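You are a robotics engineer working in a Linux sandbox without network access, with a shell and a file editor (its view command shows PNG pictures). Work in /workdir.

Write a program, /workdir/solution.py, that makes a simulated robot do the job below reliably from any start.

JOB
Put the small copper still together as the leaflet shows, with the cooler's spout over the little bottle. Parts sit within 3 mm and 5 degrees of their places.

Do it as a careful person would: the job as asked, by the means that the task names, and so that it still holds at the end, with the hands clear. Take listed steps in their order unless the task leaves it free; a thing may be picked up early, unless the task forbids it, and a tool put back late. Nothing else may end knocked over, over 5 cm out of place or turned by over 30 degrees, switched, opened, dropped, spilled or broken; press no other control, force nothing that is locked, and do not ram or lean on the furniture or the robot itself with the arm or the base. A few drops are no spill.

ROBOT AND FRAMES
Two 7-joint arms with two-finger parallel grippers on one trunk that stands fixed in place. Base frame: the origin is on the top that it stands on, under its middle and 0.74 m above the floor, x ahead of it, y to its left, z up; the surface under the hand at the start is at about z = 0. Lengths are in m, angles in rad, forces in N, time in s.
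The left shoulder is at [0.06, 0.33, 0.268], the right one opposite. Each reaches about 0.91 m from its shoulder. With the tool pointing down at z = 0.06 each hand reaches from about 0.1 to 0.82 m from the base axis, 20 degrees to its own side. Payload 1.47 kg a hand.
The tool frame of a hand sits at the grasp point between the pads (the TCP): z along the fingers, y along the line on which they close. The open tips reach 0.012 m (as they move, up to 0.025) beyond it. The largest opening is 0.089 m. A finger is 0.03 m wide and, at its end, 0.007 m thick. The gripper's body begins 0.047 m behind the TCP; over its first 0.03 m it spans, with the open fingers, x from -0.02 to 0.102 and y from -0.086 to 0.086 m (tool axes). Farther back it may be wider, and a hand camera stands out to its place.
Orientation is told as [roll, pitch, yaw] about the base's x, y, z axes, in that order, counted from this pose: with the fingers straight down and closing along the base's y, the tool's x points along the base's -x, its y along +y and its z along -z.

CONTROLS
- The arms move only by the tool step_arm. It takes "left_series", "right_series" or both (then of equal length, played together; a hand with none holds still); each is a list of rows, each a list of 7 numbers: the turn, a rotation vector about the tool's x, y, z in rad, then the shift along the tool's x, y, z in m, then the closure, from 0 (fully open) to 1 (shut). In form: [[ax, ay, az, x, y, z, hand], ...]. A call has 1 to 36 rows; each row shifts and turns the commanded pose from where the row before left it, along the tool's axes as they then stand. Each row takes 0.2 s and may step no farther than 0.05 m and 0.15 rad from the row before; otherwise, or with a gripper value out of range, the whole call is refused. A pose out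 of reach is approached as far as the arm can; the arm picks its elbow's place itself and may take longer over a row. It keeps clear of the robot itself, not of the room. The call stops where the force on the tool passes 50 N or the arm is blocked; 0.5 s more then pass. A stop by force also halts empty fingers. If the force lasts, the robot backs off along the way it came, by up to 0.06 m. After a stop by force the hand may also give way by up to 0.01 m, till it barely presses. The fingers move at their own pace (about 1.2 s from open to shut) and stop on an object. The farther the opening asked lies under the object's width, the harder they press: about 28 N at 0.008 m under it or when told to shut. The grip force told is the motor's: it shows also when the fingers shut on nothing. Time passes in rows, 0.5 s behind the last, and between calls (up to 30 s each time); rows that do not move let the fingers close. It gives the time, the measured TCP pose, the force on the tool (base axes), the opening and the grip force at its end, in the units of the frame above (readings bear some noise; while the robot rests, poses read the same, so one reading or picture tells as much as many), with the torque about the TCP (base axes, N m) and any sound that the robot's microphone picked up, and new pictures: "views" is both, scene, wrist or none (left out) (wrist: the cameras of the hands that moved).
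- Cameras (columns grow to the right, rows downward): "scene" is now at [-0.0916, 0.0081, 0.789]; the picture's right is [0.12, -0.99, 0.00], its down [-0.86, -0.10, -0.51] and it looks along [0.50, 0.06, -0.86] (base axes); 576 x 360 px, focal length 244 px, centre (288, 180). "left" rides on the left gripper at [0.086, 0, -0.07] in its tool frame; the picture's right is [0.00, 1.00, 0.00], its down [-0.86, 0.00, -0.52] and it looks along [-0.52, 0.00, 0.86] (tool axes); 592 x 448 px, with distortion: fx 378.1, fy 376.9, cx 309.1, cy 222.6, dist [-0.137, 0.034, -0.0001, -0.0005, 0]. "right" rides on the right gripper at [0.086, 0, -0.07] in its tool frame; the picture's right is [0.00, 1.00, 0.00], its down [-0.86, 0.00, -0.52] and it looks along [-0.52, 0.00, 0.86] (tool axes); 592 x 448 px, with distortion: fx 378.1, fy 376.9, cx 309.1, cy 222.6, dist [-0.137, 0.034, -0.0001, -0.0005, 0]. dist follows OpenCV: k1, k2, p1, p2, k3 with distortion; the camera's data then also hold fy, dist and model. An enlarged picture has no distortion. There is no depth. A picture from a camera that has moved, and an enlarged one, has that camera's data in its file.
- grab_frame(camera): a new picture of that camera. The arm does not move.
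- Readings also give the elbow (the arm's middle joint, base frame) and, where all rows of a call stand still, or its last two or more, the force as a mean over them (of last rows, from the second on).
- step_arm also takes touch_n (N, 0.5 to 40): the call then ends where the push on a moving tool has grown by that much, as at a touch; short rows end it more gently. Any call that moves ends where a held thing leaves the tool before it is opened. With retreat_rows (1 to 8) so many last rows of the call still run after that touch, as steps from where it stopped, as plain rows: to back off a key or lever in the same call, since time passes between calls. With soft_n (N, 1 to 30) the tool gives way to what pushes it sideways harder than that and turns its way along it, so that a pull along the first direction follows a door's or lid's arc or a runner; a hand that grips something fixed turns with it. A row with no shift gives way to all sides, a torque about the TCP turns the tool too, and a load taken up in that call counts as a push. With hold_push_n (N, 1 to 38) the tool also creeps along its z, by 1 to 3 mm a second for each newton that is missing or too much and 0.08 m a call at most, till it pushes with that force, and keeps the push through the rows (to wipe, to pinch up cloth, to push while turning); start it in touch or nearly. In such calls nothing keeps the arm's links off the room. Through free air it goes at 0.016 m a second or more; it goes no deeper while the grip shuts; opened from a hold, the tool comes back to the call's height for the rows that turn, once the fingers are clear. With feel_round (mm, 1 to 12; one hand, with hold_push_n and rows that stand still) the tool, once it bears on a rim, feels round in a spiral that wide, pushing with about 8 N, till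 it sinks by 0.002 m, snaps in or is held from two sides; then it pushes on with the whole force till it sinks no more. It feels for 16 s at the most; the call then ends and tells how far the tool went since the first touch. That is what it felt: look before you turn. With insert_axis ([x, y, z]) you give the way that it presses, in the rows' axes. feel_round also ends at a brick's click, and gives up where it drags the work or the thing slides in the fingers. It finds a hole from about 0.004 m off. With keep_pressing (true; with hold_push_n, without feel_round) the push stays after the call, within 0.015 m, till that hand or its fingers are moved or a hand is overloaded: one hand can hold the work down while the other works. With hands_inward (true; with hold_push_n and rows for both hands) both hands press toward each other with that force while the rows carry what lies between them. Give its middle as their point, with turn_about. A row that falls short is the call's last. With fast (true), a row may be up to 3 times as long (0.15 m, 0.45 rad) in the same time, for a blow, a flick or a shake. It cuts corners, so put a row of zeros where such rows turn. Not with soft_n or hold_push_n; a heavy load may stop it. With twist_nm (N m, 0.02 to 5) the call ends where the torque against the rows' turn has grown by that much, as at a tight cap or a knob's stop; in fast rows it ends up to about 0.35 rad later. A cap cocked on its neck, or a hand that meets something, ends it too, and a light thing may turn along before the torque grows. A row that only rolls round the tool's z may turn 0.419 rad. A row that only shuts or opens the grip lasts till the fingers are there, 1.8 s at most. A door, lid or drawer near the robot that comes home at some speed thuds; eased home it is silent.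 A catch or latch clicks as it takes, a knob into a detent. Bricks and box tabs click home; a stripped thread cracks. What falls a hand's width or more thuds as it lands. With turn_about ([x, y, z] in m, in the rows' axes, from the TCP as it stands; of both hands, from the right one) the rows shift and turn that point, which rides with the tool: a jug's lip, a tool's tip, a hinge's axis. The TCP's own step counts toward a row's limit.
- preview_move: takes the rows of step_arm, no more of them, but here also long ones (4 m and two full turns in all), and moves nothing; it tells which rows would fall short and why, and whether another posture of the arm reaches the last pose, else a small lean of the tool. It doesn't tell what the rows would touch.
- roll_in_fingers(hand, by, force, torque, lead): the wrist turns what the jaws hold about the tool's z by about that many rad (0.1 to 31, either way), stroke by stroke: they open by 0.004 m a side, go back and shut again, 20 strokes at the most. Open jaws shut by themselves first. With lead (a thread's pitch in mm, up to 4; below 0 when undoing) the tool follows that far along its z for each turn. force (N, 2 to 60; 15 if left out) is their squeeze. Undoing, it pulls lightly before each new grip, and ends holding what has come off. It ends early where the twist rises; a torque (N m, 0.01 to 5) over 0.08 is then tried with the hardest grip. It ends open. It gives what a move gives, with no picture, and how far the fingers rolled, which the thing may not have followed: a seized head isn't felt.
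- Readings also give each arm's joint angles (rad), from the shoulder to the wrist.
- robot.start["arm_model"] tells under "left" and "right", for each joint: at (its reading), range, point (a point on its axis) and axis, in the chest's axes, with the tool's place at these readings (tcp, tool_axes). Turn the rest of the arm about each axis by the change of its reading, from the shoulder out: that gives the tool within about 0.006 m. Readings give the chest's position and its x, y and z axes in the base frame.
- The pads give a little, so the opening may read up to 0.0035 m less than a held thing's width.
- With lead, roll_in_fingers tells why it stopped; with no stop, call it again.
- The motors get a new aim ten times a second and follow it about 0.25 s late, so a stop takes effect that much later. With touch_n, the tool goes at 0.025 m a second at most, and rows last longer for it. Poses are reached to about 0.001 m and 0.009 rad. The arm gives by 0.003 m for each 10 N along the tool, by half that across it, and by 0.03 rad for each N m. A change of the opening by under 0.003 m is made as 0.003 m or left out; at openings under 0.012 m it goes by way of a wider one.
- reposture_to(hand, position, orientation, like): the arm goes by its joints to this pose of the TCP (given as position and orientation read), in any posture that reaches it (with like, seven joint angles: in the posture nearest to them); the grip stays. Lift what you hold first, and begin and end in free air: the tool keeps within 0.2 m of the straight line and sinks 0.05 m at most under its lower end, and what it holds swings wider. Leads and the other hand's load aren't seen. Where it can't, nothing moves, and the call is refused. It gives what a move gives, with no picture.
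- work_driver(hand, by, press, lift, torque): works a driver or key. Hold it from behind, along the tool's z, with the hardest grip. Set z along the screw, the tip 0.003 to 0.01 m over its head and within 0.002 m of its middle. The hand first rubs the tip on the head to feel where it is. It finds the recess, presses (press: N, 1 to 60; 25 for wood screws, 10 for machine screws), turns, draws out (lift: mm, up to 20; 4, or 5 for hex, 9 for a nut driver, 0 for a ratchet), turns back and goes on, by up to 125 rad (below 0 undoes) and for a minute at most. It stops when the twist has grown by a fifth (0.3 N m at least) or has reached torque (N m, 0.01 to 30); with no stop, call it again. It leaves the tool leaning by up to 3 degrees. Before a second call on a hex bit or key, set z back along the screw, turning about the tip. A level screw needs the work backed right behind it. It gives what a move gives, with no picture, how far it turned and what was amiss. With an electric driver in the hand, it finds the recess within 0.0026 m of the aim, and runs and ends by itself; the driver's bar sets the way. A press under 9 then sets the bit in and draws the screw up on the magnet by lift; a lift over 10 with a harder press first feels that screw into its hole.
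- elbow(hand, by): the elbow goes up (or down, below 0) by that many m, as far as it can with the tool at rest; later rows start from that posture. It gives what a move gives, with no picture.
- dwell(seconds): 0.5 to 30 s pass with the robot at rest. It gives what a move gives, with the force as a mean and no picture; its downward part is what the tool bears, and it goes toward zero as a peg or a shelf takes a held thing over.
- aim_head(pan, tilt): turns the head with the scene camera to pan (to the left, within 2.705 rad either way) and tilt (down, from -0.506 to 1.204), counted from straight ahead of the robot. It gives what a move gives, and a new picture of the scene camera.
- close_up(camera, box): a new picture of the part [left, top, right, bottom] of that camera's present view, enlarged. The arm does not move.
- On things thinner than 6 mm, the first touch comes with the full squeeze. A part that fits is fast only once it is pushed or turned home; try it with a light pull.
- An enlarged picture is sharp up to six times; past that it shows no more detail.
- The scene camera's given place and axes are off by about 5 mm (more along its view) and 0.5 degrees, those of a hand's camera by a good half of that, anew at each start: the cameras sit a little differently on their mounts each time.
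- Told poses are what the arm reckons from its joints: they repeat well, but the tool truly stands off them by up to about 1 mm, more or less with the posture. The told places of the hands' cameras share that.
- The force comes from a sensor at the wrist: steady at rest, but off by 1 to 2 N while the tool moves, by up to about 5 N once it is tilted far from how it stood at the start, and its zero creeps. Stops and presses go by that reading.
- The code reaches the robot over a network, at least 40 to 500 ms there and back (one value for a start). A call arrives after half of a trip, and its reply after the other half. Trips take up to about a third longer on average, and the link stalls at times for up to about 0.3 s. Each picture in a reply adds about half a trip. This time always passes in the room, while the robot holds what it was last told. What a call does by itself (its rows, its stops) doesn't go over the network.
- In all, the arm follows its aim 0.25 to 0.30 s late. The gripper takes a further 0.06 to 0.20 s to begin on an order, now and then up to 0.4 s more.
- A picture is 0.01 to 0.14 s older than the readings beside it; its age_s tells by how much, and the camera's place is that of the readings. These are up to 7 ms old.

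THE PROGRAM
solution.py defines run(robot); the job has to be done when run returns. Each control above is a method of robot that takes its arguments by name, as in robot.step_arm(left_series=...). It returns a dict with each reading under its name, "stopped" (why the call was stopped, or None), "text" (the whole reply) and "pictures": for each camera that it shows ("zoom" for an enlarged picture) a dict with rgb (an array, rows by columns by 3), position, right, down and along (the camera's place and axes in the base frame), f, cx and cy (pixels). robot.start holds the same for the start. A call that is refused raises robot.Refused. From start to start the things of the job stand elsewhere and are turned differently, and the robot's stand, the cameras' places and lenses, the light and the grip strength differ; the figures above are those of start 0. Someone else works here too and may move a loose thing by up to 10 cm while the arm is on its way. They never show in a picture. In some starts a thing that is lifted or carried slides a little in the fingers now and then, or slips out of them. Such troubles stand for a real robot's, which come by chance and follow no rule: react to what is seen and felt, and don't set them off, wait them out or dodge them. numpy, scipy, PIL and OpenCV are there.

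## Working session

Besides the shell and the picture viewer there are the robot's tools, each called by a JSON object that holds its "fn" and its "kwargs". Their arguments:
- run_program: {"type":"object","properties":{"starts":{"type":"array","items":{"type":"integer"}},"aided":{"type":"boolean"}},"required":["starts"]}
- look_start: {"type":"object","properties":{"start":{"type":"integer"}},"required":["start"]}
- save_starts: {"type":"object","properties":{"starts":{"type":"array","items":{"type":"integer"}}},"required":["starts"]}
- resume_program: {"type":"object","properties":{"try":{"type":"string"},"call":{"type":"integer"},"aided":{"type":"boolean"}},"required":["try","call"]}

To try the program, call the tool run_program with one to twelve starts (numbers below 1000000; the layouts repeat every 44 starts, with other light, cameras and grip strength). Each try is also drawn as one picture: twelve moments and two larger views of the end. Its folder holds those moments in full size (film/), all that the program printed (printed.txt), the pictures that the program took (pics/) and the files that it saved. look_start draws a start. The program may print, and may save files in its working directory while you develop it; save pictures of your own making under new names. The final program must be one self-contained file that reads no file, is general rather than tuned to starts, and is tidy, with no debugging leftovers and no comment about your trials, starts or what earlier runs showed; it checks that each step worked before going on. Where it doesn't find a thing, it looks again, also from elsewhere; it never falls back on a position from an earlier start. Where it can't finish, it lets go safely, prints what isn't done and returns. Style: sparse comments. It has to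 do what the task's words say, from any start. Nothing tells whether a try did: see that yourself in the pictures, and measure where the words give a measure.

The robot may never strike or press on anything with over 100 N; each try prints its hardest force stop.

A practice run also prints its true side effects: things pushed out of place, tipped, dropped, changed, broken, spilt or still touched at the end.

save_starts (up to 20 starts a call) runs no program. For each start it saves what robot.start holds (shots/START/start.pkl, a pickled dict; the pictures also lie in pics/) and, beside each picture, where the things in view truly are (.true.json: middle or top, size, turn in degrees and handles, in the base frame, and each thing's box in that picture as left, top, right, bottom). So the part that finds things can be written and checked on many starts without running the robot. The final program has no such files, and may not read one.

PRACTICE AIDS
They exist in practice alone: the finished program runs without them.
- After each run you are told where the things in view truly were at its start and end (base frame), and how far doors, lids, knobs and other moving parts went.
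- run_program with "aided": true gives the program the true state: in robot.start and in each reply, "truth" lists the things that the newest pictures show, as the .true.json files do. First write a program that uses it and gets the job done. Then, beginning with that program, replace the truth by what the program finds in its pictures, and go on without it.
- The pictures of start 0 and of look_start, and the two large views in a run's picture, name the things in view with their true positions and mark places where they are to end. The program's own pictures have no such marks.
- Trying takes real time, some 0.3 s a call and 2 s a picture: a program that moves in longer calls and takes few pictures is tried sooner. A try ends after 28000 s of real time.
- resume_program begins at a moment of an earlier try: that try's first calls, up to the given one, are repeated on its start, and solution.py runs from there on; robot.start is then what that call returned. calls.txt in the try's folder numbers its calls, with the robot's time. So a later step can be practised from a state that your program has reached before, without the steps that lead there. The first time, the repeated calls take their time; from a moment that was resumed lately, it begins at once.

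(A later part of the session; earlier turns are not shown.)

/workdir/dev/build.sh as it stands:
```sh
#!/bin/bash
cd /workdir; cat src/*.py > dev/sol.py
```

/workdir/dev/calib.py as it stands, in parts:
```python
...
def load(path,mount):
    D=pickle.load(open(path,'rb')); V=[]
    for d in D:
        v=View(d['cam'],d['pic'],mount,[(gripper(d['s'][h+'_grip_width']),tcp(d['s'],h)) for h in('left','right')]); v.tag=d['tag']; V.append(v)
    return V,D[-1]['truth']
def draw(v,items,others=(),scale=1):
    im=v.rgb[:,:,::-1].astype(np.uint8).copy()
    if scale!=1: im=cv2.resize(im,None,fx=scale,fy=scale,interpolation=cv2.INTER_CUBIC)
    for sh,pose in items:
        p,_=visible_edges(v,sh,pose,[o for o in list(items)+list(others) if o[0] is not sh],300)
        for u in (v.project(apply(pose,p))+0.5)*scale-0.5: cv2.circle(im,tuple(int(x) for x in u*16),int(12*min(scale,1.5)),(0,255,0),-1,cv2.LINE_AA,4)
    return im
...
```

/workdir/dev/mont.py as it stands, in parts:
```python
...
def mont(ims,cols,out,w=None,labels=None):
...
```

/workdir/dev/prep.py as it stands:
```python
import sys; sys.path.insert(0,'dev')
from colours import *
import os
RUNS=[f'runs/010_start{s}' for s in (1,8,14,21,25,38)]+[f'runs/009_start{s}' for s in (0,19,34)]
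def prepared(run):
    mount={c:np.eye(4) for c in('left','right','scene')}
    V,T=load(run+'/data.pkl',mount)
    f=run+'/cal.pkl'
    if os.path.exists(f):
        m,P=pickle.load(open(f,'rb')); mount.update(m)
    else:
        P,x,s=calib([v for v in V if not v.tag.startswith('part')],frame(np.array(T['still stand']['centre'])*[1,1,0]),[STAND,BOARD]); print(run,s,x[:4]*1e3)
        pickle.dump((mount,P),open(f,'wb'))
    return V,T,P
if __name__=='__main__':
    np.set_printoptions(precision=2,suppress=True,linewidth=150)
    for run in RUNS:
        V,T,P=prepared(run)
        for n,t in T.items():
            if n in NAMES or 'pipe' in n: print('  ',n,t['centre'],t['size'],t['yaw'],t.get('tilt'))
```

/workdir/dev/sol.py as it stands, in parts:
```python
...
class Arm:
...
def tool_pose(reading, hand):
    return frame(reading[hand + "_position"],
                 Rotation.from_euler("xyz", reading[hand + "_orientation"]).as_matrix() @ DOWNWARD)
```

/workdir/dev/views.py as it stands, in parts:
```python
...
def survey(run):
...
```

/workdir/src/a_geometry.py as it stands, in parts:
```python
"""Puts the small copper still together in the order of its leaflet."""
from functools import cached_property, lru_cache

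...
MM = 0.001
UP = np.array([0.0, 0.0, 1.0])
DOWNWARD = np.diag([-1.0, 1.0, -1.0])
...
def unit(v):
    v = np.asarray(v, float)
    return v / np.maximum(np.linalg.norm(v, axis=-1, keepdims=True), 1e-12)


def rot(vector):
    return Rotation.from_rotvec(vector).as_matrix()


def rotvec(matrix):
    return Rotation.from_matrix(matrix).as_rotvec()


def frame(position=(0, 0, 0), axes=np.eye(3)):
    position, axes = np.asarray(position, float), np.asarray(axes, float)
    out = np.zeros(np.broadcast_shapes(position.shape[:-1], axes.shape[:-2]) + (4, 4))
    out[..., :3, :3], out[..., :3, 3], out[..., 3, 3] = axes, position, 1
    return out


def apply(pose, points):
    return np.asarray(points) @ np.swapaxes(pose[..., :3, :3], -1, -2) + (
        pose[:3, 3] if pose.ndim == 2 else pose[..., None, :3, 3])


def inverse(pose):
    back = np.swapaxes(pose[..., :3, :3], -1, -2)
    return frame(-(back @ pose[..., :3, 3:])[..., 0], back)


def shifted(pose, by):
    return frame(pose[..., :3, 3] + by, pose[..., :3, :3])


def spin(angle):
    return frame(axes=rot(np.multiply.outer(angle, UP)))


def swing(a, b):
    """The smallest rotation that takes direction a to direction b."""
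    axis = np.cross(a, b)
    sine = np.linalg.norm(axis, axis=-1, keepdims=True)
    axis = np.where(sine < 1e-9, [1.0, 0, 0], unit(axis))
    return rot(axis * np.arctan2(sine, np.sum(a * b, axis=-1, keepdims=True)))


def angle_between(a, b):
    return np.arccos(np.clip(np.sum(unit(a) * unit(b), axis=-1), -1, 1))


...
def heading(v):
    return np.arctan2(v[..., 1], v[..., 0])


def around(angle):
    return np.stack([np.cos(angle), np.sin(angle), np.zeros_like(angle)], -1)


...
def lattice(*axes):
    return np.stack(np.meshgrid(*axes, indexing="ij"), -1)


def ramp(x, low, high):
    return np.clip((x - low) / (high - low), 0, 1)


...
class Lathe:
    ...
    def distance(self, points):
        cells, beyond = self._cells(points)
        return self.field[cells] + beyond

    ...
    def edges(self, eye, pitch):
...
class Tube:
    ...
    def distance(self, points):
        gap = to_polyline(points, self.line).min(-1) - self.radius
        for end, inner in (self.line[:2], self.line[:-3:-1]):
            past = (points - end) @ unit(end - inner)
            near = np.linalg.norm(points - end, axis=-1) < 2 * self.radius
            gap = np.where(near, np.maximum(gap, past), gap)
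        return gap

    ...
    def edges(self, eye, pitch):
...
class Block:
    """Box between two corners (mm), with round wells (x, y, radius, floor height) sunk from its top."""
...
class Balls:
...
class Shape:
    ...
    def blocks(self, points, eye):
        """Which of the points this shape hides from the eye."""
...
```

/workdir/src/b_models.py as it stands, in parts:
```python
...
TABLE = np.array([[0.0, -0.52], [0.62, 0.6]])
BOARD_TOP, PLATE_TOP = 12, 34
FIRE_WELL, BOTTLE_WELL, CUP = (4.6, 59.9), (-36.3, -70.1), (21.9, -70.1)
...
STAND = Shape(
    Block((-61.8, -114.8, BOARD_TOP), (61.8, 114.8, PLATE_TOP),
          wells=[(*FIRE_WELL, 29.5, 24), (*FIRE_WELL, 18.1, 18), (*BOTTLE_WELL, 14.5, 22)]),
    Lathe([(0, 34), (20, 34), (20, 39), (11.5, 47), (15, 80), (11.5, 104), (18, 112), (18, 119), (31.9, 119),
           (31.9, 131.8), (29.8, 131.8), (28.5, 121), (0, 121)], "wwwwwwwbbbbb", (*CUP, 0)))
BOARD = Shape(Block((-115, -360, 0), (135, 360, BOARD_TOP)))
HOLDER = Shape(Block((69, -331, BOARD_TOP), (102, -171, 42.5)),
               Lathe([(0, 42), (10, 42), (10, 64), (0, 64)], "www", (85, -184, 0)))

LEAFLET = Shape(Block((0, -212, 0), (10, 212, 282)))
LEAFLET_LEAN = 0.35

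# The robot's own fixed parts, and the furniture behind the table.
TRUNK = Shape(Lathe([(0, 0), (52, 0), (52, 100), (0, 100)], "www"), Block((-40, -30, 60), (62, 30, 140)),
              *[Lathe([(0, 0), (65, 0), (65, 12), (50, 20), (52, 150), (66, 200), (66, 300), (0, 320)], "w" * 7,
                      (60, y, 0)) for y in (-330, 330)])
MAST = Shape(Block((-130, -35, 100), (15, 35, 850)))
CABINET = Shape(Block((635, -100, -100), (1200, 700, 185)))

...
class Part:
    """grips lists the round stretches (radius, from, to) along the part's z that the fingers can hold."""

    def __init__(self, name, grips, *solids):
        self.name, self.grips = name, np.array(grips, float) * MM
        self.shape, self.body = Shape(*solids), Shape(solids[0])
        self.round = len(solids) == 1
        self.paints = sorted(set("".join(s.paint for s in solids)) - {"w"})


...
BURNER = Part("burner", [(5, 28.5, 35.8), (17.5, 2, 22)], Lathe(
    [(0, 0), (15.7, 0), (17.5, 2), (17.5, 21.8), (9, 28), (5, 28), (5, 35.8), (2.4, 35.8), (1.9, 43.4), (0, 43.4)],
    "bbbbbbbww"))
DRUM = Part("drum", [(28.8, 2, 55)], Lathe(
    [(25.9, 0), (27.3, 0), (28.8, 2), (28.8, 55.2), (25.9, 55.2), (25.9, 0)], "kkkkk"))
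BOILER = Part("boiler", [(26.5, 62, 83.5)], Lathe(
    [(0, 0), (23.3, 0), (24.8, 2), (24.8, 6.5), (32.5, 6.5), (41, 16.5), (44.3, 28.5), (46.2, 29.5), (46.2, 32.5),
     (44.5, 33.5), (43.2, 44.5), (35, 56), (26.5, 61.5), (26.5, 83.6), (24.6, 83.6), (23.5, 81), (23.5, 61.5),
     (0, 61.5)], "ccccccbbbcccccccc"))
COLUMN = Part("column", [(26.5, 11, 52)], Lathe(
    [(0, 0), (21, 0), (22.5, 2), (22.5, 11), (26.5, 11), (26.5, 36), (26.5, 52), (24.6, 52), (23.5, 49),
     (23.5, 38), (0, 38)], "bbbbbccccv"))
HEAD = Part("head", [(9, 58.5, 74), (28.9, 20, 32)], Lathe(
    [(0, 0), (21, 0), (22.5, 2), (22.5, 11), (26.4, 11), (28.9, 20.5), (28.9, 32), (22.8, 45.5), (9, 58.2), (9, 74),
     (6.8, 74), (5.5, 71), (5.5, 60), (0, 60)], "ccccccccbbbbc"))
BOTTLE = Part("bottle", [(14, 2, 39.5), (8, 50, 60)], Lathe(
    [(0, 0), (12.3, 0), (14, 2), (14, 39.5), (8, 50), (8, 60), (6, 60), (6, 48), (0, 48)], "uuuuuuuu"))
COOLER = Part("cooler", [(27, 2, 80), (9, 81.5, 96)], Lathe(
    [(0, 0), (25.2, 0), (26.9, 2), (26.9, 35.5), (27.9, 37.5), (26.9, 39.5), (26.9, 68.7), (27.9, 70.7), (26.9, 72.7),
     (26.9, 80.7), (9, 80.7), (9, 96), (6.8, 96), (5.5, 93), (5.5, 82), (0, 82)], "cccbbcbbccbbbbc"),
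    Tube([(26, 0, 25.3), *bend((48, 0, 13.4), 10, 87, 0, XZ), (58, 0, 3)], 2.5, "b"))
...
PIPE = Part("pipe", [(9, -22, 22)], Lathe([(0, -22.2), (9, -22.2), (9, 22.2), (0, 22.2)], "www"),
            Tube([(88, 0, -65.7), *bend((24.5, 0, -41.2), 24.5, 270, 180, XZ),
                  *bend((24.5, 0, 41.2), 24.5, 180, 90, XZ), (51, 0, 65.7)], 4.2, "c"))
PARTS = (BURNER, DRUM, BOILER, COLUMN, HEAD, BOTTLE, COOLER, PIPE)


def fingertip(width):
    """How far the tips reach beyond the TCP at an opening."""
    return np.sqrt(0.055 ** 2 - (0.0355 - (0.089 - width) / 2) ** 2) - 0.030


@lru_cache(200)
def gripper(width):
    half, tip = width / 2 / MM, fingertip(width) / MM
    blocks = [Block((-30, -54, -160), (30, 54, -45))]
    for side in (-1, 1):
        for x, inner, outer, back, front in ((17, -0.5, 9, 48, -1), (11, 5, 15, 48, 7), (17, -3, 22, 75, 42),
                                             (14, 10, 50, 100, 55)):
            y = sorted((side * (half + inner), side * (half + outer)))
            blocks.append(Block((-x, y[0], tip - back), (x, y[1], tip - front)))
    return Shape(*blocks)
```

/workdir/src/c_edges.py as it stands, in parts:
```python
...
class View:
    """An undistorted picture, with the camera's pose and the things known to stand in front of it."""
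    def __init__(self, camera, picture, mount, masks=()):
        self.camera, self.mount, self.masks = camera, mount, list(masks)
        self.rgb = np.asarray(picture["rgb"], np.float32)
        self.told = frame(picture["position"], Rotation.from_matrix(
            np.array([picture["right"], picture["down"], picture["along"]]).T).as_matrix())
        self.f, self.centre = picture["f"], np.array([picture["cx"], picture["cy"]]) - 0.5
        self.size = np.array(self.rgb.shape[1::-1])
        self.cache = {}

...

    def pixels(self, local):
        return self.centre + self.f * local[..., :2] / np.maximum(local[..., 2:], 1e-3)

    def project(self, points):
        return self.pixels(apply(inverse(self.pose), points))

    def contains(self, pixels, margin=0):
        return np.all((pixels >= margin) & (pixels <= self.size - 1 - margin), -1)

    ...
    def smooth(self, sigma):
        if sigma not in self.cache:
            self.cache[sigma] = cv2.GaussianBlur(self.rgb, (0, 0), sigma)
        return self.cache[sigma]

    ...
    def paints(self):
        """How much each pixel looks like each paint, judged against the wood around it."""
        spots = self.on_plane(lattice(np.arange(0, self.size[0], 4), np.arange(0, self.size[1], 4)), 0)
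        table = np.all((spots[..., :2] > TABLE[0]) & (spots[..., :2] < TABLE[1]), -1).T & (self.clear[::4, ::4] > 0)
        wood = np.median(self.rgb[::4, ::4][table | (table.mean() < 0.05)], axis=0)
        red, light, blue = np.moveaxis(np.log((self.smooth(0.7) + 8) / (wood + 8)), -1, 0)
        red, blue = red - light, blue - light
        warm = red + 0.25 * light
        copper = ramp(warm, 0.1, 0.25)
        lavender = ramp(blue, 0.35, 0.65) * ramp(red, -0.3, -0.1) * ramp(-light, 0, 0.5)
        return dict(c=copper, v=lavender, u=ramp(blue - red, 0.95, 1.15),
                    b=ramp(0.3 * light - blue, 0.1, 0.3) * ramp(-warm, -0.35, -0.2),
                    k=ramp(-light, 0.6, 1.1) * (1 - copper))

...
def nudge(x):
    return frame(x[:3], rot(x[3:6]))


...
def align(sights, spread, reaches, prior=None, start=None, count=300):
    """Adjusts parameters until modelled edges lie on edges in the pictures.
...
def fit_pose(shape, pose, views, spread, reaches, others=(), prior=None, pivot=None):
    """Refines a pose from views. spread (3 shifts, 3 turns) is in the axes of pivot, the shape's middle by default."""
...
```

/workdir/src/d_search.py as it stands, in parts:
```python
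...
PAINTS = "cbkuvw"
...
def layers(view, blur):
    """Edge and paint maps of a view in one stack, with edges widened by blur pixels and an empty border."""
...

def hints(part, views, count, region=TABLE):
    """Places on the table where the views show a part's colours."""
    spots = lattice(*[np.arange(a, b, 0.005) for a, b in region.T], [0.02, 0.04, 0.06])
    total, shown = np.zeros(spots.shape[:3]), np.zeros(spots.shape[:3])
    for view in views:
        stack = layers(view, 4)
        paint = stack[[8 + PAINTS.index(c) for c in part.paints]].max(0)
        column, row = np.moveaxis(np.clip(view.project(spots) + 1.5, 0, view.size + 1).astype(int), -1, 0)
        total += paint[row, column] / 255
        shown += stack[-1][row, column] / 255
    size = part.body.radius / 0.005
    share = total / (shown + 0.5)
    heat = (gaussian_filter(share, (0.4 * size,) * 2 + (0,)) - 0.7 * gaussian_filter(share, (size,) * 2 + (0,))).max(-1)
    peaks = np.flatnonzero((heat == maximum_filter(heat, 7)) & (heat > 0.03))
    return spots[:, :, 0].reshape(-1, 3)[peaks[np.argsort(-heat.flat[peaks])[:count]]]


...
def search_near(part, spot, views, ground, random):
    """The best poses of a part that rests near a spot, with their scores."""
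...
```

```bash
cd /workdir
grep -h "err" runs/010_start8/log.txt | awk '{for(i=1;i<=NF;i++) if($i=="err") printf "%s/%s ", $(i+1), $(i+2)}'; echo; python3 - <<'E'
s=open('/workdir/src/b_models.py').read()
a=s.index('@lru_cache(200)')
s=s[:a]+'''@lru_cache(200)
def gripper(width, margin=0):
    half, tip = width / 2 / MM, fingertip(width) / MM
    corners = [((-22, -52, -80), (22, 52, -47)), ((-40, -54, -160), (40, 54, -80))]
    for side in (-1, 1):
        for x, inner, outer, back, front in ((16, 0, 7, 45, 0), (10, 6, 13.5, 47, 8), (16, -2, 21, 74, 44),
                                             (13, 11, 46, 99, 56)):
            y = sorted((side * (half + inner), side * (half + outer)))
            corners.append(((-x, y[0], tip - back), (x, y[1], tip - front)))
    return Shape(*[Block(np.subtract(low, margin), np.add(high, margin)) for low, high in corners])


CAMERA = Shape(Block((66, -26, -104), (112, 26, -50)), Block((35, -16, -135), (95, 16, -85)))
FULL_OPENING, GAPE = 0.089, 0.02


@lru_cache(200)
def hand_balls(width):
    """The hand with its fingers on a thing of that width, and opened to take it."""
    opened = gripper(min(width + GAPE, FULL_OPENING))
    balls = np.concatenate([gripper(width).balls, Shape(*opened.solids[2:]).balls, CAMERA.balls])
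    balls[:, 3] += 4 * MM * (balls[:, 2] < -0.04)
    return balls
'''
s=s.replace('''LEAFLET = Shape(Block((0, -212, 0), (10, 212, 282)))
LEAFLET_LEAN = 0.35
''','''# The leaflet stands like a tent. Its frame lies in the middle of its front foot.
LEAFLET_FACE, LEAFLET_BACK = Shape(Block((0, -212, 0), (40, 212, 283))), Shape(Block((96, -212, 0), (195, 212, 267)))
LEAFLET_LEAN = frame(axes=rot([0, 0.35, 0]))
''')
s=s.replace('''    """grips lists the round stretches (radius, from, to) along the part's z that the fingers can hold."""

    def __init__(self, name, grips, *solids):
        self.name, self.grips = name, np.array(grips, float) * MM''','''    """hue is the paint that gives it away; grips are the round stretches (radius, from z, to z) to hold it by."""

    def __init__(self, name, hue, grips, *solids):
        self.name, self.hue, self.grips = name, hue, np.array(grips, float) * MM''')
for n,h in dict(burner='b',drum='k',boiler='c',column='cv',head='c',bottle='u',cooler='c',pipe='c').items():
    s=s.replace(f'Part("{n}", ',f'Part("{n}", "{h}", ')
s=s.replace('''CABINET = Shape(Block((635, -100, -100), (1200, 700, 185)))''','''FURNITURE = Shape(Block((-500, -1000, -100), (1200, 1000, 0)), Block((635, -100, 0), (1200, 700, 185)))''')
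s=s.replace('''PARTS = (BURNER, DRUM, BOILER, COLUMN, HEAD, BOTTLE, COOLER, PIPE)
''','''PARTS = (BURNER, DRUM, BOILER, COLUMN, HEAD, BOTTLE, COOLER, PIPE)

SOCKET_DEPTH = 0.013


def pipe_between(short_end, long_end):
    """The pipe's pose with its legs at two points, the short one's height deciding."""
    along = unit((short_end - long_end) * [1, 1, 0])
    return frame((short_end + long_end) / 2 * [1, 1, 0] + (short_end[2] + 0.051) * UP,
                 np.column_stack([-UP, np.cross(along, -UP), along]))


def on_stand(spot, height):
    return frame(np.array([*spot, height]) * MM)


SEATS = {BURNER: on_stand(FIRE_WELL, 18), DRUM: on_stand(FIRE_WELL, 24), BOILER: on_stand(FIRE_WELL, 72.7),
         COLUMN: on_stand(FIRE_WELL, 145.3), HEAD: on_stand(FIRE_WELL, 186.3), BOTTLE: on_stand(BOTTLE_WELL, 22),
         COOLER: on_stand(CUP, 121) @ spin(np.pi)}
SEATS[PIPE] = pipe_between(SEATS[HEAD][:3, 3] + (0.074 - SOCKET_DEPTH) * UP, SEATS[COOLER][:3, 3])
PIPE_IN_HOLDER = pipe_between(np.array([85, -184.3, 49]) * MM, np.array([85, -315.7, 12]) * MM)
''')
open('/workdir/src/b_models.py','w').write(s)
s=open('/workdir/src/d_search.py').read()
s=s.replace("paint = stack[[8 + PAINTS.index(c) for c in part.paints]].max(0)","paint = stack[[8 + PAINTS.index(c) for c in part.hue]].max(0)")
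open('/workdir/src/d_search.py','w').write(s)
E
cat > src/f_rig.py <<'E'


# ---------------------------------------------------------------- the robot

HANDS = {"left": 1, "right": -1}
CAMERA_IN_TOOL = frame((0.086, 0, -0.07), np.array([[0, 1, 0], [-0.8561, 0, -0.5168], [-0.5168, 0, 0.8561]]).T)


def glide(a, b, roll=0.0, bow=(0, 0, 0), pitch=0.04):
    """Tool poses from a to b, in steps that make a row each. roll adds whole turns, bow bends the line."""
    tilt = rotvec(swing(a[:3, 2], b[:3, 2]))
    roll += rotvec((rot(tilt) @ a[:3, :3]).T @ b[:3, :3])[2]
    line = b[:3, 3] - a[:3, 3]
    count = 1 + int(max((np.linalg.norm(line) + 2 * np.linalg.norm(bow)) / pitch,
                        np.linalg.norm([*tilt, roll]) / 0.135))
    share = np.arange(1, count + 1)[:, None] / count
    return frame(a[:3, 3] + share * line + np.sin(np.pi * share) * bow,
                 rot(share * tilt) @ a[:3, :3] @ rot(share * roll * UP))


def apart(a, b):
    """Distance and angle between two poses."""
    return np.linalg.norm(a[:3, 3] - b[:3, 3]), np.linalg.norm(rotvec(a[:3, :3].T @ b[:3, :3]))


def upright_tool(yaw, pitch=0.0):
    return Rotation.from_euler("xyz", [0, pitch, yaw]).as_matrix() @ DOWNWARD


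def looking_at(spot, distance, yaw, pitch):
    axes = upright_tool(yaw, pitch)
    return frame(spot - axes @ apply(CAMERA_IN_TOOL, distance * UP), axes)


class Rig:
    def __init__(self, robot):
        self.robot, self.state = robot, dict(robot.start)
        self.arms = {hand: Arm(robot.start, hand) for hand in HANDS}
        self.aim = {hand: self.tool(hand) for hand in HANDS}
        self.closure = dict.fromkeys(HANDS, 0.0)
        self.mount = {camera: np.eye(4) for camera in (*HANDS, "scene")}

    def call(self, control, **arguments):
        reply = getattr(self.robot, control)(**arguments)
        self.state.update(reply)
        return reply

    def tool(self, hand):
        return tool_pose(self.state, hand)

    def joints(self, hand):
        return np.array(self.state[hand + "_joint angles"])

    def width(self, hand):
        return max(0.0, round(self.state[hand + "_grip_width"], 4))

    def force(self, hand):
        return np.array(self.state[hand + "_wrist_force"])

    def arm_shape(self, hand):
        return Shape(Balls(self.arms[hand].balls(self.joints(hand)))), np.eye(4)

    def rows(self, hand, path):
        steps = inverse(np.array([self.aim[hand], *path[:-1]])) @ path
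        return np.column_stack([rotvec(steps[:, :3, :3]), steps[:, :3, 3], [self.closure[hand]] * len(path)]).tolist()

    def allows(self, hand, path):
        rows = self.rows(hand, path[np.unique(np.linspace(0, len(path) - 1, 36).astype(int))])
        try:
            return "every row is in reach" in self.robot.preview_move(**{hand + "_series": rows})["text"]
        except self.robot.Refused:
            return False

    def follow(self, hand, path, **guard):
        """Moves the tool through poses and tells whether it got to the last one."""
        for first in range(0, len(path), 36):
            piece = path[first:first + 36]
            stopped = self.call("step_arm", **{hand + "_series": self.rows(hand, piece)}, **guard)["stopped"]
            gap, angle = apart(self.tool(hand), piece[-1])
            if stopped or gap > 6 * MM or angle > 0.06:
                self.aim[hand] = self.tool(hand)
                return False
            self.aim[hand] = piece[-1]
        return True

    def slide(self, hand, goal, pitch=0.04, **guard):
        return self.follow(hand, glide(self.aim[hand], goal, pitch=pitch), **guard)

    def grip(self, hand, opening):
        self.closure[hand] = float(np.clip(1 - opening / FULL_OPENING, 0, 1))
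        self.call("step_arm", **{hand + "_series": [[0.0] * 6 + [self.closure[hand]]]})

    def look(self, camera, box=None):
        height, width = self.robot.start["pictures"][camera]["rgb"].shape[:2]
        box = np.clip([0, 0, width, height] if box is None else box, 0, [width, height] * 2)
        picture = self.call("close_up", camera=camera, box=[int(edge) for edge in box])["pictures"]["zoom"]
        masks = [(gripper(self.width(hand), 1), self.tool(hand)) for hand in HANDS]
        masks += [(CAMERA, self.tool(hand)) for hand in HANDS if hand != camera]
        return View(camera, picture, self.mount, masks + [*map(self.arm_shape, HANDS), (TRUNK, np.eye(4))])
E
cat > src/g_world.py <<'E'


# ---------------------------------------------------------------- what is where

def carried(poses, balls):
    centres = apply(poses, balls[:, :3])
    return np.concatenate([centres, np.broadcast_to(balls[:, 3:], centres.shape[:-1] + (1,))], -1)


def clearance(balls, things, cap=0.03):
    """The least gap between each set of balls and the things, up to a cap."""
    gaps = np.full(balls.shape[:-1], cap)
    if not gaps.size:
        return np.zeros(balls.shape[:-2])
    centres, radii = balls[..., :3], balls[..., 3]
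    box = lattice(*np.array([centres.reshape(-1, 3).min(0), centres.reshape(-1, 3).max(0)]).T).reshape(-1, 3)
    for shape, pose in things:
        back, reach = inverse(pose), cap + radii.max()
        corners = apply(back, box)
        solids = [s for s in shape.solids if np.all(corners.min(0) < s.bounds[1] + reach)
                  and np.all(corners.max(0) > s.bounds[0] - reach)]
        local = apply(back, centres) if solids else None
        for solid in solids:
            beyond = np.maximum(solid.bounds[0] - local, local - solid.bounds[1])
            near = np.maximum(np.maximum(beyond[..., 0], beyond[..., 1]), beyond[..., 2]) - radii < gaps
            gaps[near] = np.minimum(gaps[near], solid.distance(local[near]) - radii[near])
    return gaps.min(-1)


def best_placing(view, probes, xs, ys, yaws):
    """The pose on the table at which the probes (points, map, weight) collect the most."""
    grid = lattice(xs, ys, yaws).reshape(-1, 3)
    poses, score = shifted(spin(grid[:, 2]), grid * [1, 1, 0]), 0
    for points, values, weight in probes:
        pixels = np.clip(view.project(apply(poses, points)) + 1.5, 0, view.size + 1).astype(int)
        score += weight * np.pad(values * view.clear, 1)[pixels[..., 1], pixels[..., 0]].mean(1)
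    return poses[score.argmax()], score.max()


class World:
    def __init__(self):
        self.stand = self.leaflet = None
        self.poses = {}
        self.random = np.random.default_rng(0)

    def things(self, without=None):
        found = [(shape, np.eye(4)) for shape in (FURNITURE, TRUNK, MAST)]
        if self.stand is not None:
            found += [(shape, self.stand) for shape in (STAND, BOARD, HOLDER)]
        if self.leaflet is not None:
            found += [(LEAFLET_FACE, self.leaflet @ LEAFLET_LEAN), (LEAFLET_BACK, self.leaflet)]
        return found + [(part.shape, pose) for part, pose in self.poses.items() if part is not without]

    def in_front(self, part):
        return [(STAND, self.stand), (HOLDER, self.stand)] + [
            (other.shape, pose) for other, pose in self.poses.items() if other is not part]

    def ground(self, points):
        local, height = apply(inverse(self.stand), points)[..., :2], np.zeros(points.shape[:-1])
        for low, high in (BOARD.bounds, STAND.solids[0].bounds):
            height[np.all((local > low[:2]) & (local < high[:2]), -1)] = high[2]
        return height

    def seat(self, part):
        return self.stand @ SEATS[part]

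    def find_stand(self, view):
        plate = lattice(np.linspace(-50, 50, 3), np.linspace(-104, 104, 5), [PLATE_TOP]).reshape(-1, 3) * MM
        border = np.array([(x, y, BOARD_TOP) for x in (-85, -45, 0, 45, 95) for y in (-140, -95, 0, 95, 140)
                           if abs(x) > 70 or abs(y) > 120]) * MM
        cup, well = (np.array([[*spot, z]]) * MM + 0.018 * around(np.arange(6.0))
                     for spot, z in ((CUP, 128), (FIRE_WELL, PLATE_TOP)))
        light = np.log((view.smooth(2.0).mean(-1) + 8) / (np.median(view.rgb) + 8))
        probes = [(plate, light, -1), (border, light, 1), (cup, view.paints["b"], 0.5), (well, view.paints["k"], 0.3)]
        pose, _ = best_placing(view, probes, np.arange(0.2, 0.5, 0.008), np.arange(-0.25, 0.3, 0.008),
                               np.radians(np.arange(0, 360, 6)))
        pose, support = fit_pose(Shape(*STAND.solids, *BOARD.solids), pose, [view], [5 * MM, 5 * MM, 0, 0, 0, 0.02],
                                 [0.016, 0.008, 0.004])
        if support > 0.25:
            self.stand = pose
        return support > 0.25

    def find_leaflet(self, view):
        def border(inset):
            foot = [(0, y, inset) for y in np.linspace(-0.2, 0.2, 12)]
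            sides = [(0, side * (0.21 - inset), z) for side in (-1, 1) for z in np.linspace(0.01, 0.16, 6)]
            return apply(LEAFLET_LEAN, foot + sides)

        white = view.paints["p"]
        pose, score = best_placing(view, [(border(6 * MM), white, 1), (border(-8 * MM), white, -1)],
                                   np.arange(0.35, 0.7, 0.005), np.arange(-0.5, 0.5, 0.005), np.arange(-0.3, 0.3, 0.025))
        if score > 0.35:
            self.leaflet = pose
        return score > 0.35

    def calibrate(self, views, mount):
        """Fits the stand's pose and the seats of the cameras on their mounts to views from several sides."""
        def placed(x):
            return self.stand @ frame(x[:3], rot(x[3] * UP)), {c: nudge(x[4 + 6 * i:]) for i, c in enumerate(mount)}

        def sights(x):
            stand, mounts = placed(x)
            return [(view.remounted(mounts), shape, stand, [(other, stand) for other in others])
                    for view in views for shape, others in ((STAND, [HOLDER]), (BOARD, [STAND, HOLDER]))]

        errors = np.concatenate([np.repeat([6 * MM, 0.01] if camera == "scene" else [3 * MM, 0.006], 3)
                                 for camera in mount])
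        x, support = align(sights, [6 * MM, 6 * MM, 0.3 * MM, 0.008, *0.66 * errors],
                           [0.022, 0.014, 0.008, 0.004, 0.002, 0.001], [0.05, 0.05, 0.3 * MM, 0.1, *errors])
        if support > 0.4:
            self.stand, mounts = placed(x)
            mount.update(mounts)
        return support > 0.4

    def search(self, parts, views, region=TABLE):
        """Looks for parts all over a region. The better match gets a place that two parts would claim."""
        views = [view.masked((Shape(STAND.solids[1]), self.stand)) for view in views]
        for part in parts:
            self.poses.pop(part, None)
        finds = []
        for part in parts:
            taken = [(other.shape, pose) for other, pose in self.poses.items()]
            taken += [(other.shape, pose) for score, other, pose in finds if score > 0.8]
            spots = [spot for spot in hints(part, views, 12, region)
                     if clearance(np.array([[*spot[:2], 0.03, 0]]), taken) > 0.003]
            for spot in spots[:7]:
                poses, scores = search_near(part, spot, views, self.ground, self.random)
                finds += [(score, part, pose) for pose, score in zip(poses, scores) if score > 0.62]
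        for _, part, pose in sorted(finds, key=lambda find: -find[0]):
            if part not in self.poses and clearance(carried(pose, part.body.balls), self.things()) > -5 * MM:
                if part is DRUM and pose[2, 2] < 0:
                    pose = pose @ frame(2 * part.shape.middle, rot([np.pi, 0, 0]))
                self.poses[part] = self.turn_spout(pose, views) if part is COOLER else pose
                self.refine(part, views, 2 * MM)

    def turn_spout(self, pose, views):
        poses = pose @ spin(np.radians(np.arange(0, 360, 4)))
        free = clearance(carried(poses, COOLER.shape.balls), self.things(COOLER)) > -4 * MM
        scores = [spout_likeness(turned, views) for turned in poses]
        return poses[np.argmax(scores + 1.0 * free)]

    def refine(self, part, views, slack):
        """Fits a part's pose to views, from where it is thought to be. Returns how well it then matches."""
        pose = self.poses[part]
        turn = 0.7 * slack / part.shape.radius
        spread = np.array([slack] * 3 + [turn, turn, 0 if part.round else turn])
        pose, support = fit_pose(part.shape, pose, views, spread, [3 * slack, 1.5 * slack, 2 * MM, 1 * MM],
                                 self.in_front(part), 3 * spread, pose @ frame(part.body.middle))
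        self.poses[part] = pose
        return support
E
python3 - <<'E'
s=open('/workdir/src/c_edges.py').read()
s=s.replace('''    def pixels(self, local):''','''    def remounted(self, mount):
        view = copy(self)
        view.mount = mount
        return view

    def masked(self, *things):
        return View(self.camera, self.picture, self.mount, self.masks + list(things))

    def pixels(self, local):''')
s=s.replace("self.camera, self.mount, self.masks = camera, mount, list(masks)","self.camera, self.picture, self.mount, self.masks = camera, picture, mount, list(masks)")
s=s.replace("k=ramp(-light, 0.6, 1.1) * (1 - copper))","k=ramp(-light, 0.6, 1.1) * (1 - copper), p=ramp(blue - red, 0.35, 0.55) * ramp(light, -0.1, 0.2))")
open('/workdir/src/c_edges.py','w').write(s)
s=open('/workdir/src/a_geometry.py').read()
s=s.replace("from functools","from copy import copy\nfrom functools")
open('/workdir/src/a_geometry.py','w').write(s)
s=open('/workdir/src/d_search.py').read()
s=s.replace('''def hints(''','''def spout_likeness(pose, views):
    spout, values = COOLER.shape.solids[1], []
    for view in views:
        eye = apply(inverse(pose), view.eye)
        points, tangents, _ = spout.edges(eye, 3 * MM)
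        pixels = view.project(apply(pose, points))
        keep = view.contains(pixels) & ~COOLER.body.blocks(points, eye)
        direction = np.rint(heading(view.project(apply(pose, points + MM * tangents)) - pixels) * 8 / np.pi)
        column, row = (pixels[keep] + 1.5).astype(int).T
        stack = layers(view, 2)
        values.append([stack[direction[keep].astype(int) % 8, row, column].sum(), stack[-1, row, column].sum()])
    found, shown = np.sum(values, axis=0)
    return found / (shown + 255 * 10)


def hints(''')
open('/workdir/src/d_search.py','w').write(s)
E
bash dev/build.sh
cat > dev/world1.py <<'E'
import sys; sys.path.insert(0,'dev')
from views import *
ims=[]
for run in [RUNS[int(a)] for a in sys.argv[2:]] or RUNS:
    W,T,P=survey(run); mount=W[0].mount; m0=dict(mount); mount.update({c:np.eye(4) for c in mount})
    w=World(); t0=time.time()
    print(run,w.find_stand(W[0]),(w.stand[:3,3]-P[:3,3])*1e3,rotvec(w.stand[:3,:3]),w.find_leaflet(W[0]),apply(w.leaflet,[.0965,0,0])-T['still leaflet']['centre'],np.degrees(rotvec(w.leaflet[:3,:3])[2])-90-T['still leaflet']['yaw'],time.time()-t0)
    print(w.calibrate(W,mount),(w.stand[:3,3]-P[:3,3])*1e3,[(apply(mount[c],.11*UP)-apply(m0[c],.11*UP))*1e3 for c in('left','right')],time.time()-t0)
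    w.poses[PIPE]=w.stand@PIPE_IN_HOLDER; print('pipe',w.refine(PIPE,W,2*MM),(w.poses[PIPE]-w.stand@PIPE_IN_HOLDER)[:3,3]*1e3)
    w.search([BOTTLE,DRUM,BOILER,COLUMN,COOLER,HEAD,BURNER],W); print(time.time()-t0)
    print('  '+' | '.join('%s %.1f %.0f/%d'%(p.name,np.linalg.norm(apply(w.poses[p],p.shape.middle)-T[n]['centre'])*1e3,np.degrees(angle_between(w.poses[p][:3,2],UP)),T[n]['tilt']) if p in w.poses else p.name+' MISSING' for n,p in NAMES.items()))
    ims.append(draw(W[0],[(p.shape,x) for p,x in w.poses.items()]+[(Shape(Block((0,-210,-1),(283,210,0))),w.leaflet@LEAFLET_LEAN@frame(axes=rot([0,-np.pi/2,0])))]))
mont(ims,2,sys.argv[1],576)
E
export OMP_NUM_THREADS=1; (python3 dev/world1.py /tmp/a.png 0 2 5 8 > /tmp/o1 2>&1 &  python3 dev/world1.py /tmp/b.png 1 3 4 6 7 > /tmp/o2 2>&1; wait); cat /tmp/o1 /tmp/o2
```

```text
0.0010/0.003 0.0010/0.003 0.0008/0.004 0.0003/0.005 0.0009/0.001 0.0003/0.004 0.0013/0.002 0.0004/0.003 0.0011/0.005 0.0004/0.006 0.0013/0.006 0.0013/0.007 0.0016/0.004 0.0007/0.006 0.0005/0.005 0.0003/0.003 0.0003/0.005 0.0003/0.004 0.0005/0.004 0.0009/0.007 0.0007/0.004 0.0008/0.003 0.0009/0.003 0.0017/0.004 
runs/010_start1 True [-8.84  0.98  0.01] [ 0.    0.   -0.01] True [-0.01  0.01 -0.13] 0.864788975654136 4.248051404953003
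True [0.13 0.18 0.01] [array([-0.36, -0.18,  0.23]), array([ 0.19,  0.28, -0.34])] 5.055101633071899
pipe 0.6369322008462069 [-0.06  0.26  0.62]
31.78171730041504
  burner 0.7 1/0 | drum 0.8 1/0 | boiler 0.4 1/0 | column 0.5 3/0 | head 0.3 115/115 | bottle 0.8 92/90 | cooler 1.6 1/0
runs/010_start14 True [-4.95  1.91  0.05] [ 0.    0.   -0.06] True [-0.    0.01 -0.13] 0.43239448782708223 3.447584390640259
True [-0.15 -0.08  0.  ] [array([-0.02,  0.37,  0.03]), array([0.33, 0.44, 0.06])] 4.400280714035034
pipe 0.5930599145013908 [-0.24  1.34  2.44]
25.113072872161865
  burner 0.5 3/0 | drum 2.5 16/16 | boiler 1.0 26/25 | column 1.8 3/0 | head 0.8 2/0 | bottle 1.4 1/0 | cooler 0.5 1/0
runs/010_start38 True [ 3.1  -4.39 -0.03] [0. 0. 0.] True [ 0.01 -0.   -0.13] -1.5676055121729178 3.844525098800659
True [-0.12 -0.1   0.01] [array([ 0.26,  0.45, -0.05]), array([ 0.12,  0.16, -0.21])] 4.859231233596802
pipe 0.7065613678011259 [0.28 0.2  0.68]
30.715506553649902
  burner 1.6 30/29 | drum 2.0 15/15 | boiler 0.6 0/0 | column 0.9 2/0 | head 0.2 1/0 | bottle 0.9 93/90 | cooler 1.6 90/90
Traceback (most recent call last):
  File "/workdir/dev/world1.py", line 7, in <module>
    print(run,w.find_stand(W[0]),(w.stand[:3,3]-P[:3,3])*1e3,rotvec(w.stand[:3,:3]),w.find_leaflet(W[0]),apply(w.leaflet,[.0965,0,0])-T['still leaflet']['centre'],np.degrees(rotvec(w.leaflet[:3,:3])[2])-90-T['still leaflet']['yaw'],time.time()-t0)
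                                  ~~~~~~~^^^^^^
TypeError: 'NoneType' object is not subscriptable
runs/010_start8 True [-3.91  3.73  0.12] [ 0.  0. -0.] True [ 0.    0.01 -0.13] -0.9999999999999858 4.19448709487915
True [-0.15 -0.02  0.03] [array([0.1 , 0.58, 0.1 ]), array([-0.02,  0.41, -0.5 ])] 5.220974445343018
pipe 0.6681377633027117 [0.05 0.16 0.86]
29.681745529174805
  burner 0.9 0/0 | drum 0.9 2/0 | boiler 1.3 1/0 | column 1.0 4/0 | head 0.3 0/0 | bottle 0.5 2/0 | cooler 1.1 1/0
runs/010_start21 True [-21.05   1.6    0.05] [ 0.    0.   -0.01] True [-0.02  0.   -0.13] -0.4323944878270396 3.6216342449188232
True [-0.42  0.22  0.  ] [array([ 0.4 ,  0.82, -0.26]), array([-0.64,  0.3 , -0.08])] 4.675281047821045
pipe 0.635687765388388 [-0.29 -0.38 -0.34]
26.767479419708252
  burner 0.8 2/0 | drum 1.9 22/21 | boiler 0.9 1/0 | column 1.2 3/0 | head 1.5 91/90 | bottle 1.1 92/90 | cooler 2.7 1/0
runs/010_start25 True [1.48 1.01 0.01] [0. 0. 0.] True [ 0.    0.01 -0.13] -0.9999999999999858 3.8382151126861572
True [-0.62  0.6   0.01] [array([0.38, 1.02, 0.45]), array([-0.72,  0.71,  0.48])] 4.962467193603516
pipe 0.611867808260975 [-0.16  0.32  0.96]
29.05077576637268
  burner 1.1 1/0 | drum 1.8 1/0 | boiler 1.0 2/0 | column 1.7 88/89 | head 1.3 1/0 | bottle 2.1 2/0 | cooler 2.4 0/0
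Traceback (most recent call last):
  File "/workdir/dev/world1.py", line 7, in <module>
    print(run,w.find_stand(W[0]),(w.stand[:3,3]-P[:3,3])*1e3,rotvec(w.stand[:3,:3]),w.find_leaflet(W[0]),apply(w.leaflet,[.0965,0,0])-T['still leaflet']['centre'],np.degrees(rotvec(w.leaflet[:3,:3])[2])-90-T['still leaflet']['yaw'],time.time()-t0)
                                  ~~~~~~~^^^^^^
TypeError: 'NoneType' object is not subscriptable
```

```bash
cd /workdir && cat > dev/world0.py <<'E'
import sys; sys.path.insert(0,'dev')
from views import *
import json,glob
W,T,P=survey(RUNS[6]); print([(v.camera,v.f,v.tag) for v in W])
for st in range(int(sys.argv[1]),40,2):
    S=pickle.load(open(f'shots/{st}/start.pkl','rb')); T=json.load(open(glob.glob(f'shots/{st}/pics/*scene.true.json')[0])); T={t['name']:t for t in (T if isinstance(T,list) else T['things'])}
    class R:
        start=S
        def close_up(s,camera,box): return dict(pictures=dict(zoom=S['pictures'][camera]))
    rig=Rig(R()); v=rig.look('scene'); w=World(); a=w.find_stand(v); b=w.find_leaflet(v)
    print(st,a and ((w.stand[:2,3]-T['still stand']['centre'][:2])*1e3,rotvec(w.stand[:3,:3])[2].round(2)),b and (apply(w.leaflet,[.0965,0,0])-T['still leaflet']['centre'])[:2]*1e3)
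E
export OMP_NUM_THREADS=1; (python3 dev/world0.py 0 > /tmp/o1 2>&1 &  python3 dev/world0.py 1 > /tmp/o2 2>&1; wait); cat /tmp/o1 /tmp/o2 | sed 's/array//g; s/np.float64//g'
```

```text
[('left', 333.2, 'survey'), ('left', 333.2, 'cal'), ('left', 333.2, 'cal'), ('left', 333.2, 'cal'), ('right', 333.2, 'survey'), ('right', 333.2, 'cal'), ('right', 333.2, 'cal'), ('right', 333.2, 'cal')]
0 (([ 2.13, -1.07]), (0.0)) [7.5 3. ]
2 (([ 3.93, -3.16]), (-0.01)) [ 7.47 -0.41]
4 (([-6.11, -5.65]), (0.0)) [-4.77  0.23]
6 (([-7.45,  6.33]), (0.01)) [-10.53  11.41]
8 (([-4.7,  4. ]), (0.0)) [-4.5 11. ]
10 (([ 0.27, 17.05]), (-0.0)) [ 6.47 22.59]
12 (([-4.71, -0.98]), (-0.01)) [-2.53  0.41]
14 (([-4.81,  4.16]), (0.0)) [-6.62 18.82]
16 (([-3.49,  4.34]), (0.01)) [ 0.47 12.41]
18 (([-3.35,  3.03]), (-0.01)) [-2.5  5. ]
20 (([-5.02, -3.72]), (-0.0)) [-8.53 -1.59]
22 (([-2.55, -3.19]), (0.01)) [1.38 2.82]
24 (([-4.63, -0.1 ]), (0.01)) [-1.5  6. ]
26 (([ 7.91, -1.88]), (-0.01)) [ 8.47 -4.41]
28 (([-12.92, -13.08]), (-0.01)) [-11.53 -11.41]
30 (([-7.64, -5.44]), (0.0)) [-5.5  1. ]
32 (([-2.05, -3.06]), (0.01)) [ 0.38 -3.82]
34 (([-13.79,   3.43]), (0.0)) [-10.53  11.59]
36 (([-0.47, -3.27]), (0.01)) [-1.5  1. ]
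38 (([ 3.85, -4.19]), (0.0)) [ 6.38 -0.18]
[('left', 333.2, 'survey'), ('left', 333.2, 'cal'), ('left', 333.2, 'cal'), ('left', 333.2, 'cal'), ('right', 333.2, 'survey'), ('right', 333.2, 'cal'), ('right', 333.2, 'cal'), ('right', 333.2, 'cal')]
1 (([-8.35,  1.2 ]), (0.0)) [-8.53  9.41]
3 (([-12.95,  -2.89]), (0.0)) [-12.62   4.82]
5 (([1.75, 0.59]), (-0.0)) [9.47 0.41]
7 (([-9.67,  4.53]), (0.01)) [-4.5  8. ]
9 (([-4.1 ,  3.52]), (0.0)) [1.47 9.41]
11 (([-11.55,   0.15]), (-0.01)) [-11.53   6.59]
13 (([-12.07,   3.17]), (-0.0)) [-12.77  11.23]
15 (([ 1.23, -0.15]), (0.01)) [ 7.38 -2.82]
17 (([-2.17,  8.08]), (0.01)) [ 1.23 19.23]
19 (([-2.79, -3.5 ]), (0.0)) [-2.62  0.18]
21 (([-19.72,   1.28]), (-0.01)) [-20.53   8.59]
23 (([ 5.27, -1.2 ]), (0.01)) [10.47 -1.41]
25 (([ 3.96, -1.94]), (0.02)) [3.38 5.82]
27 (([-2.03, -2.96]), (0.0)) [-5.53 -1.59]
Traceback (most recent call last):
  File "/workdir/dev/world0.py", line 11, in <module>
    print(st,a and ((w.stand[:2,3]-T['still stand']['centre'][:2])*1e3,rotvec(w.stand[:3,:3])[2].round(2)),b and (apply(w.leaflet,[.0965,0,0])-T['still leaflet']['centre'])[:2]*1e3)
                                                                                                                                               ~^^^^^^^^^^^^^^^^^
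KeyError: 'still leaflet'
```

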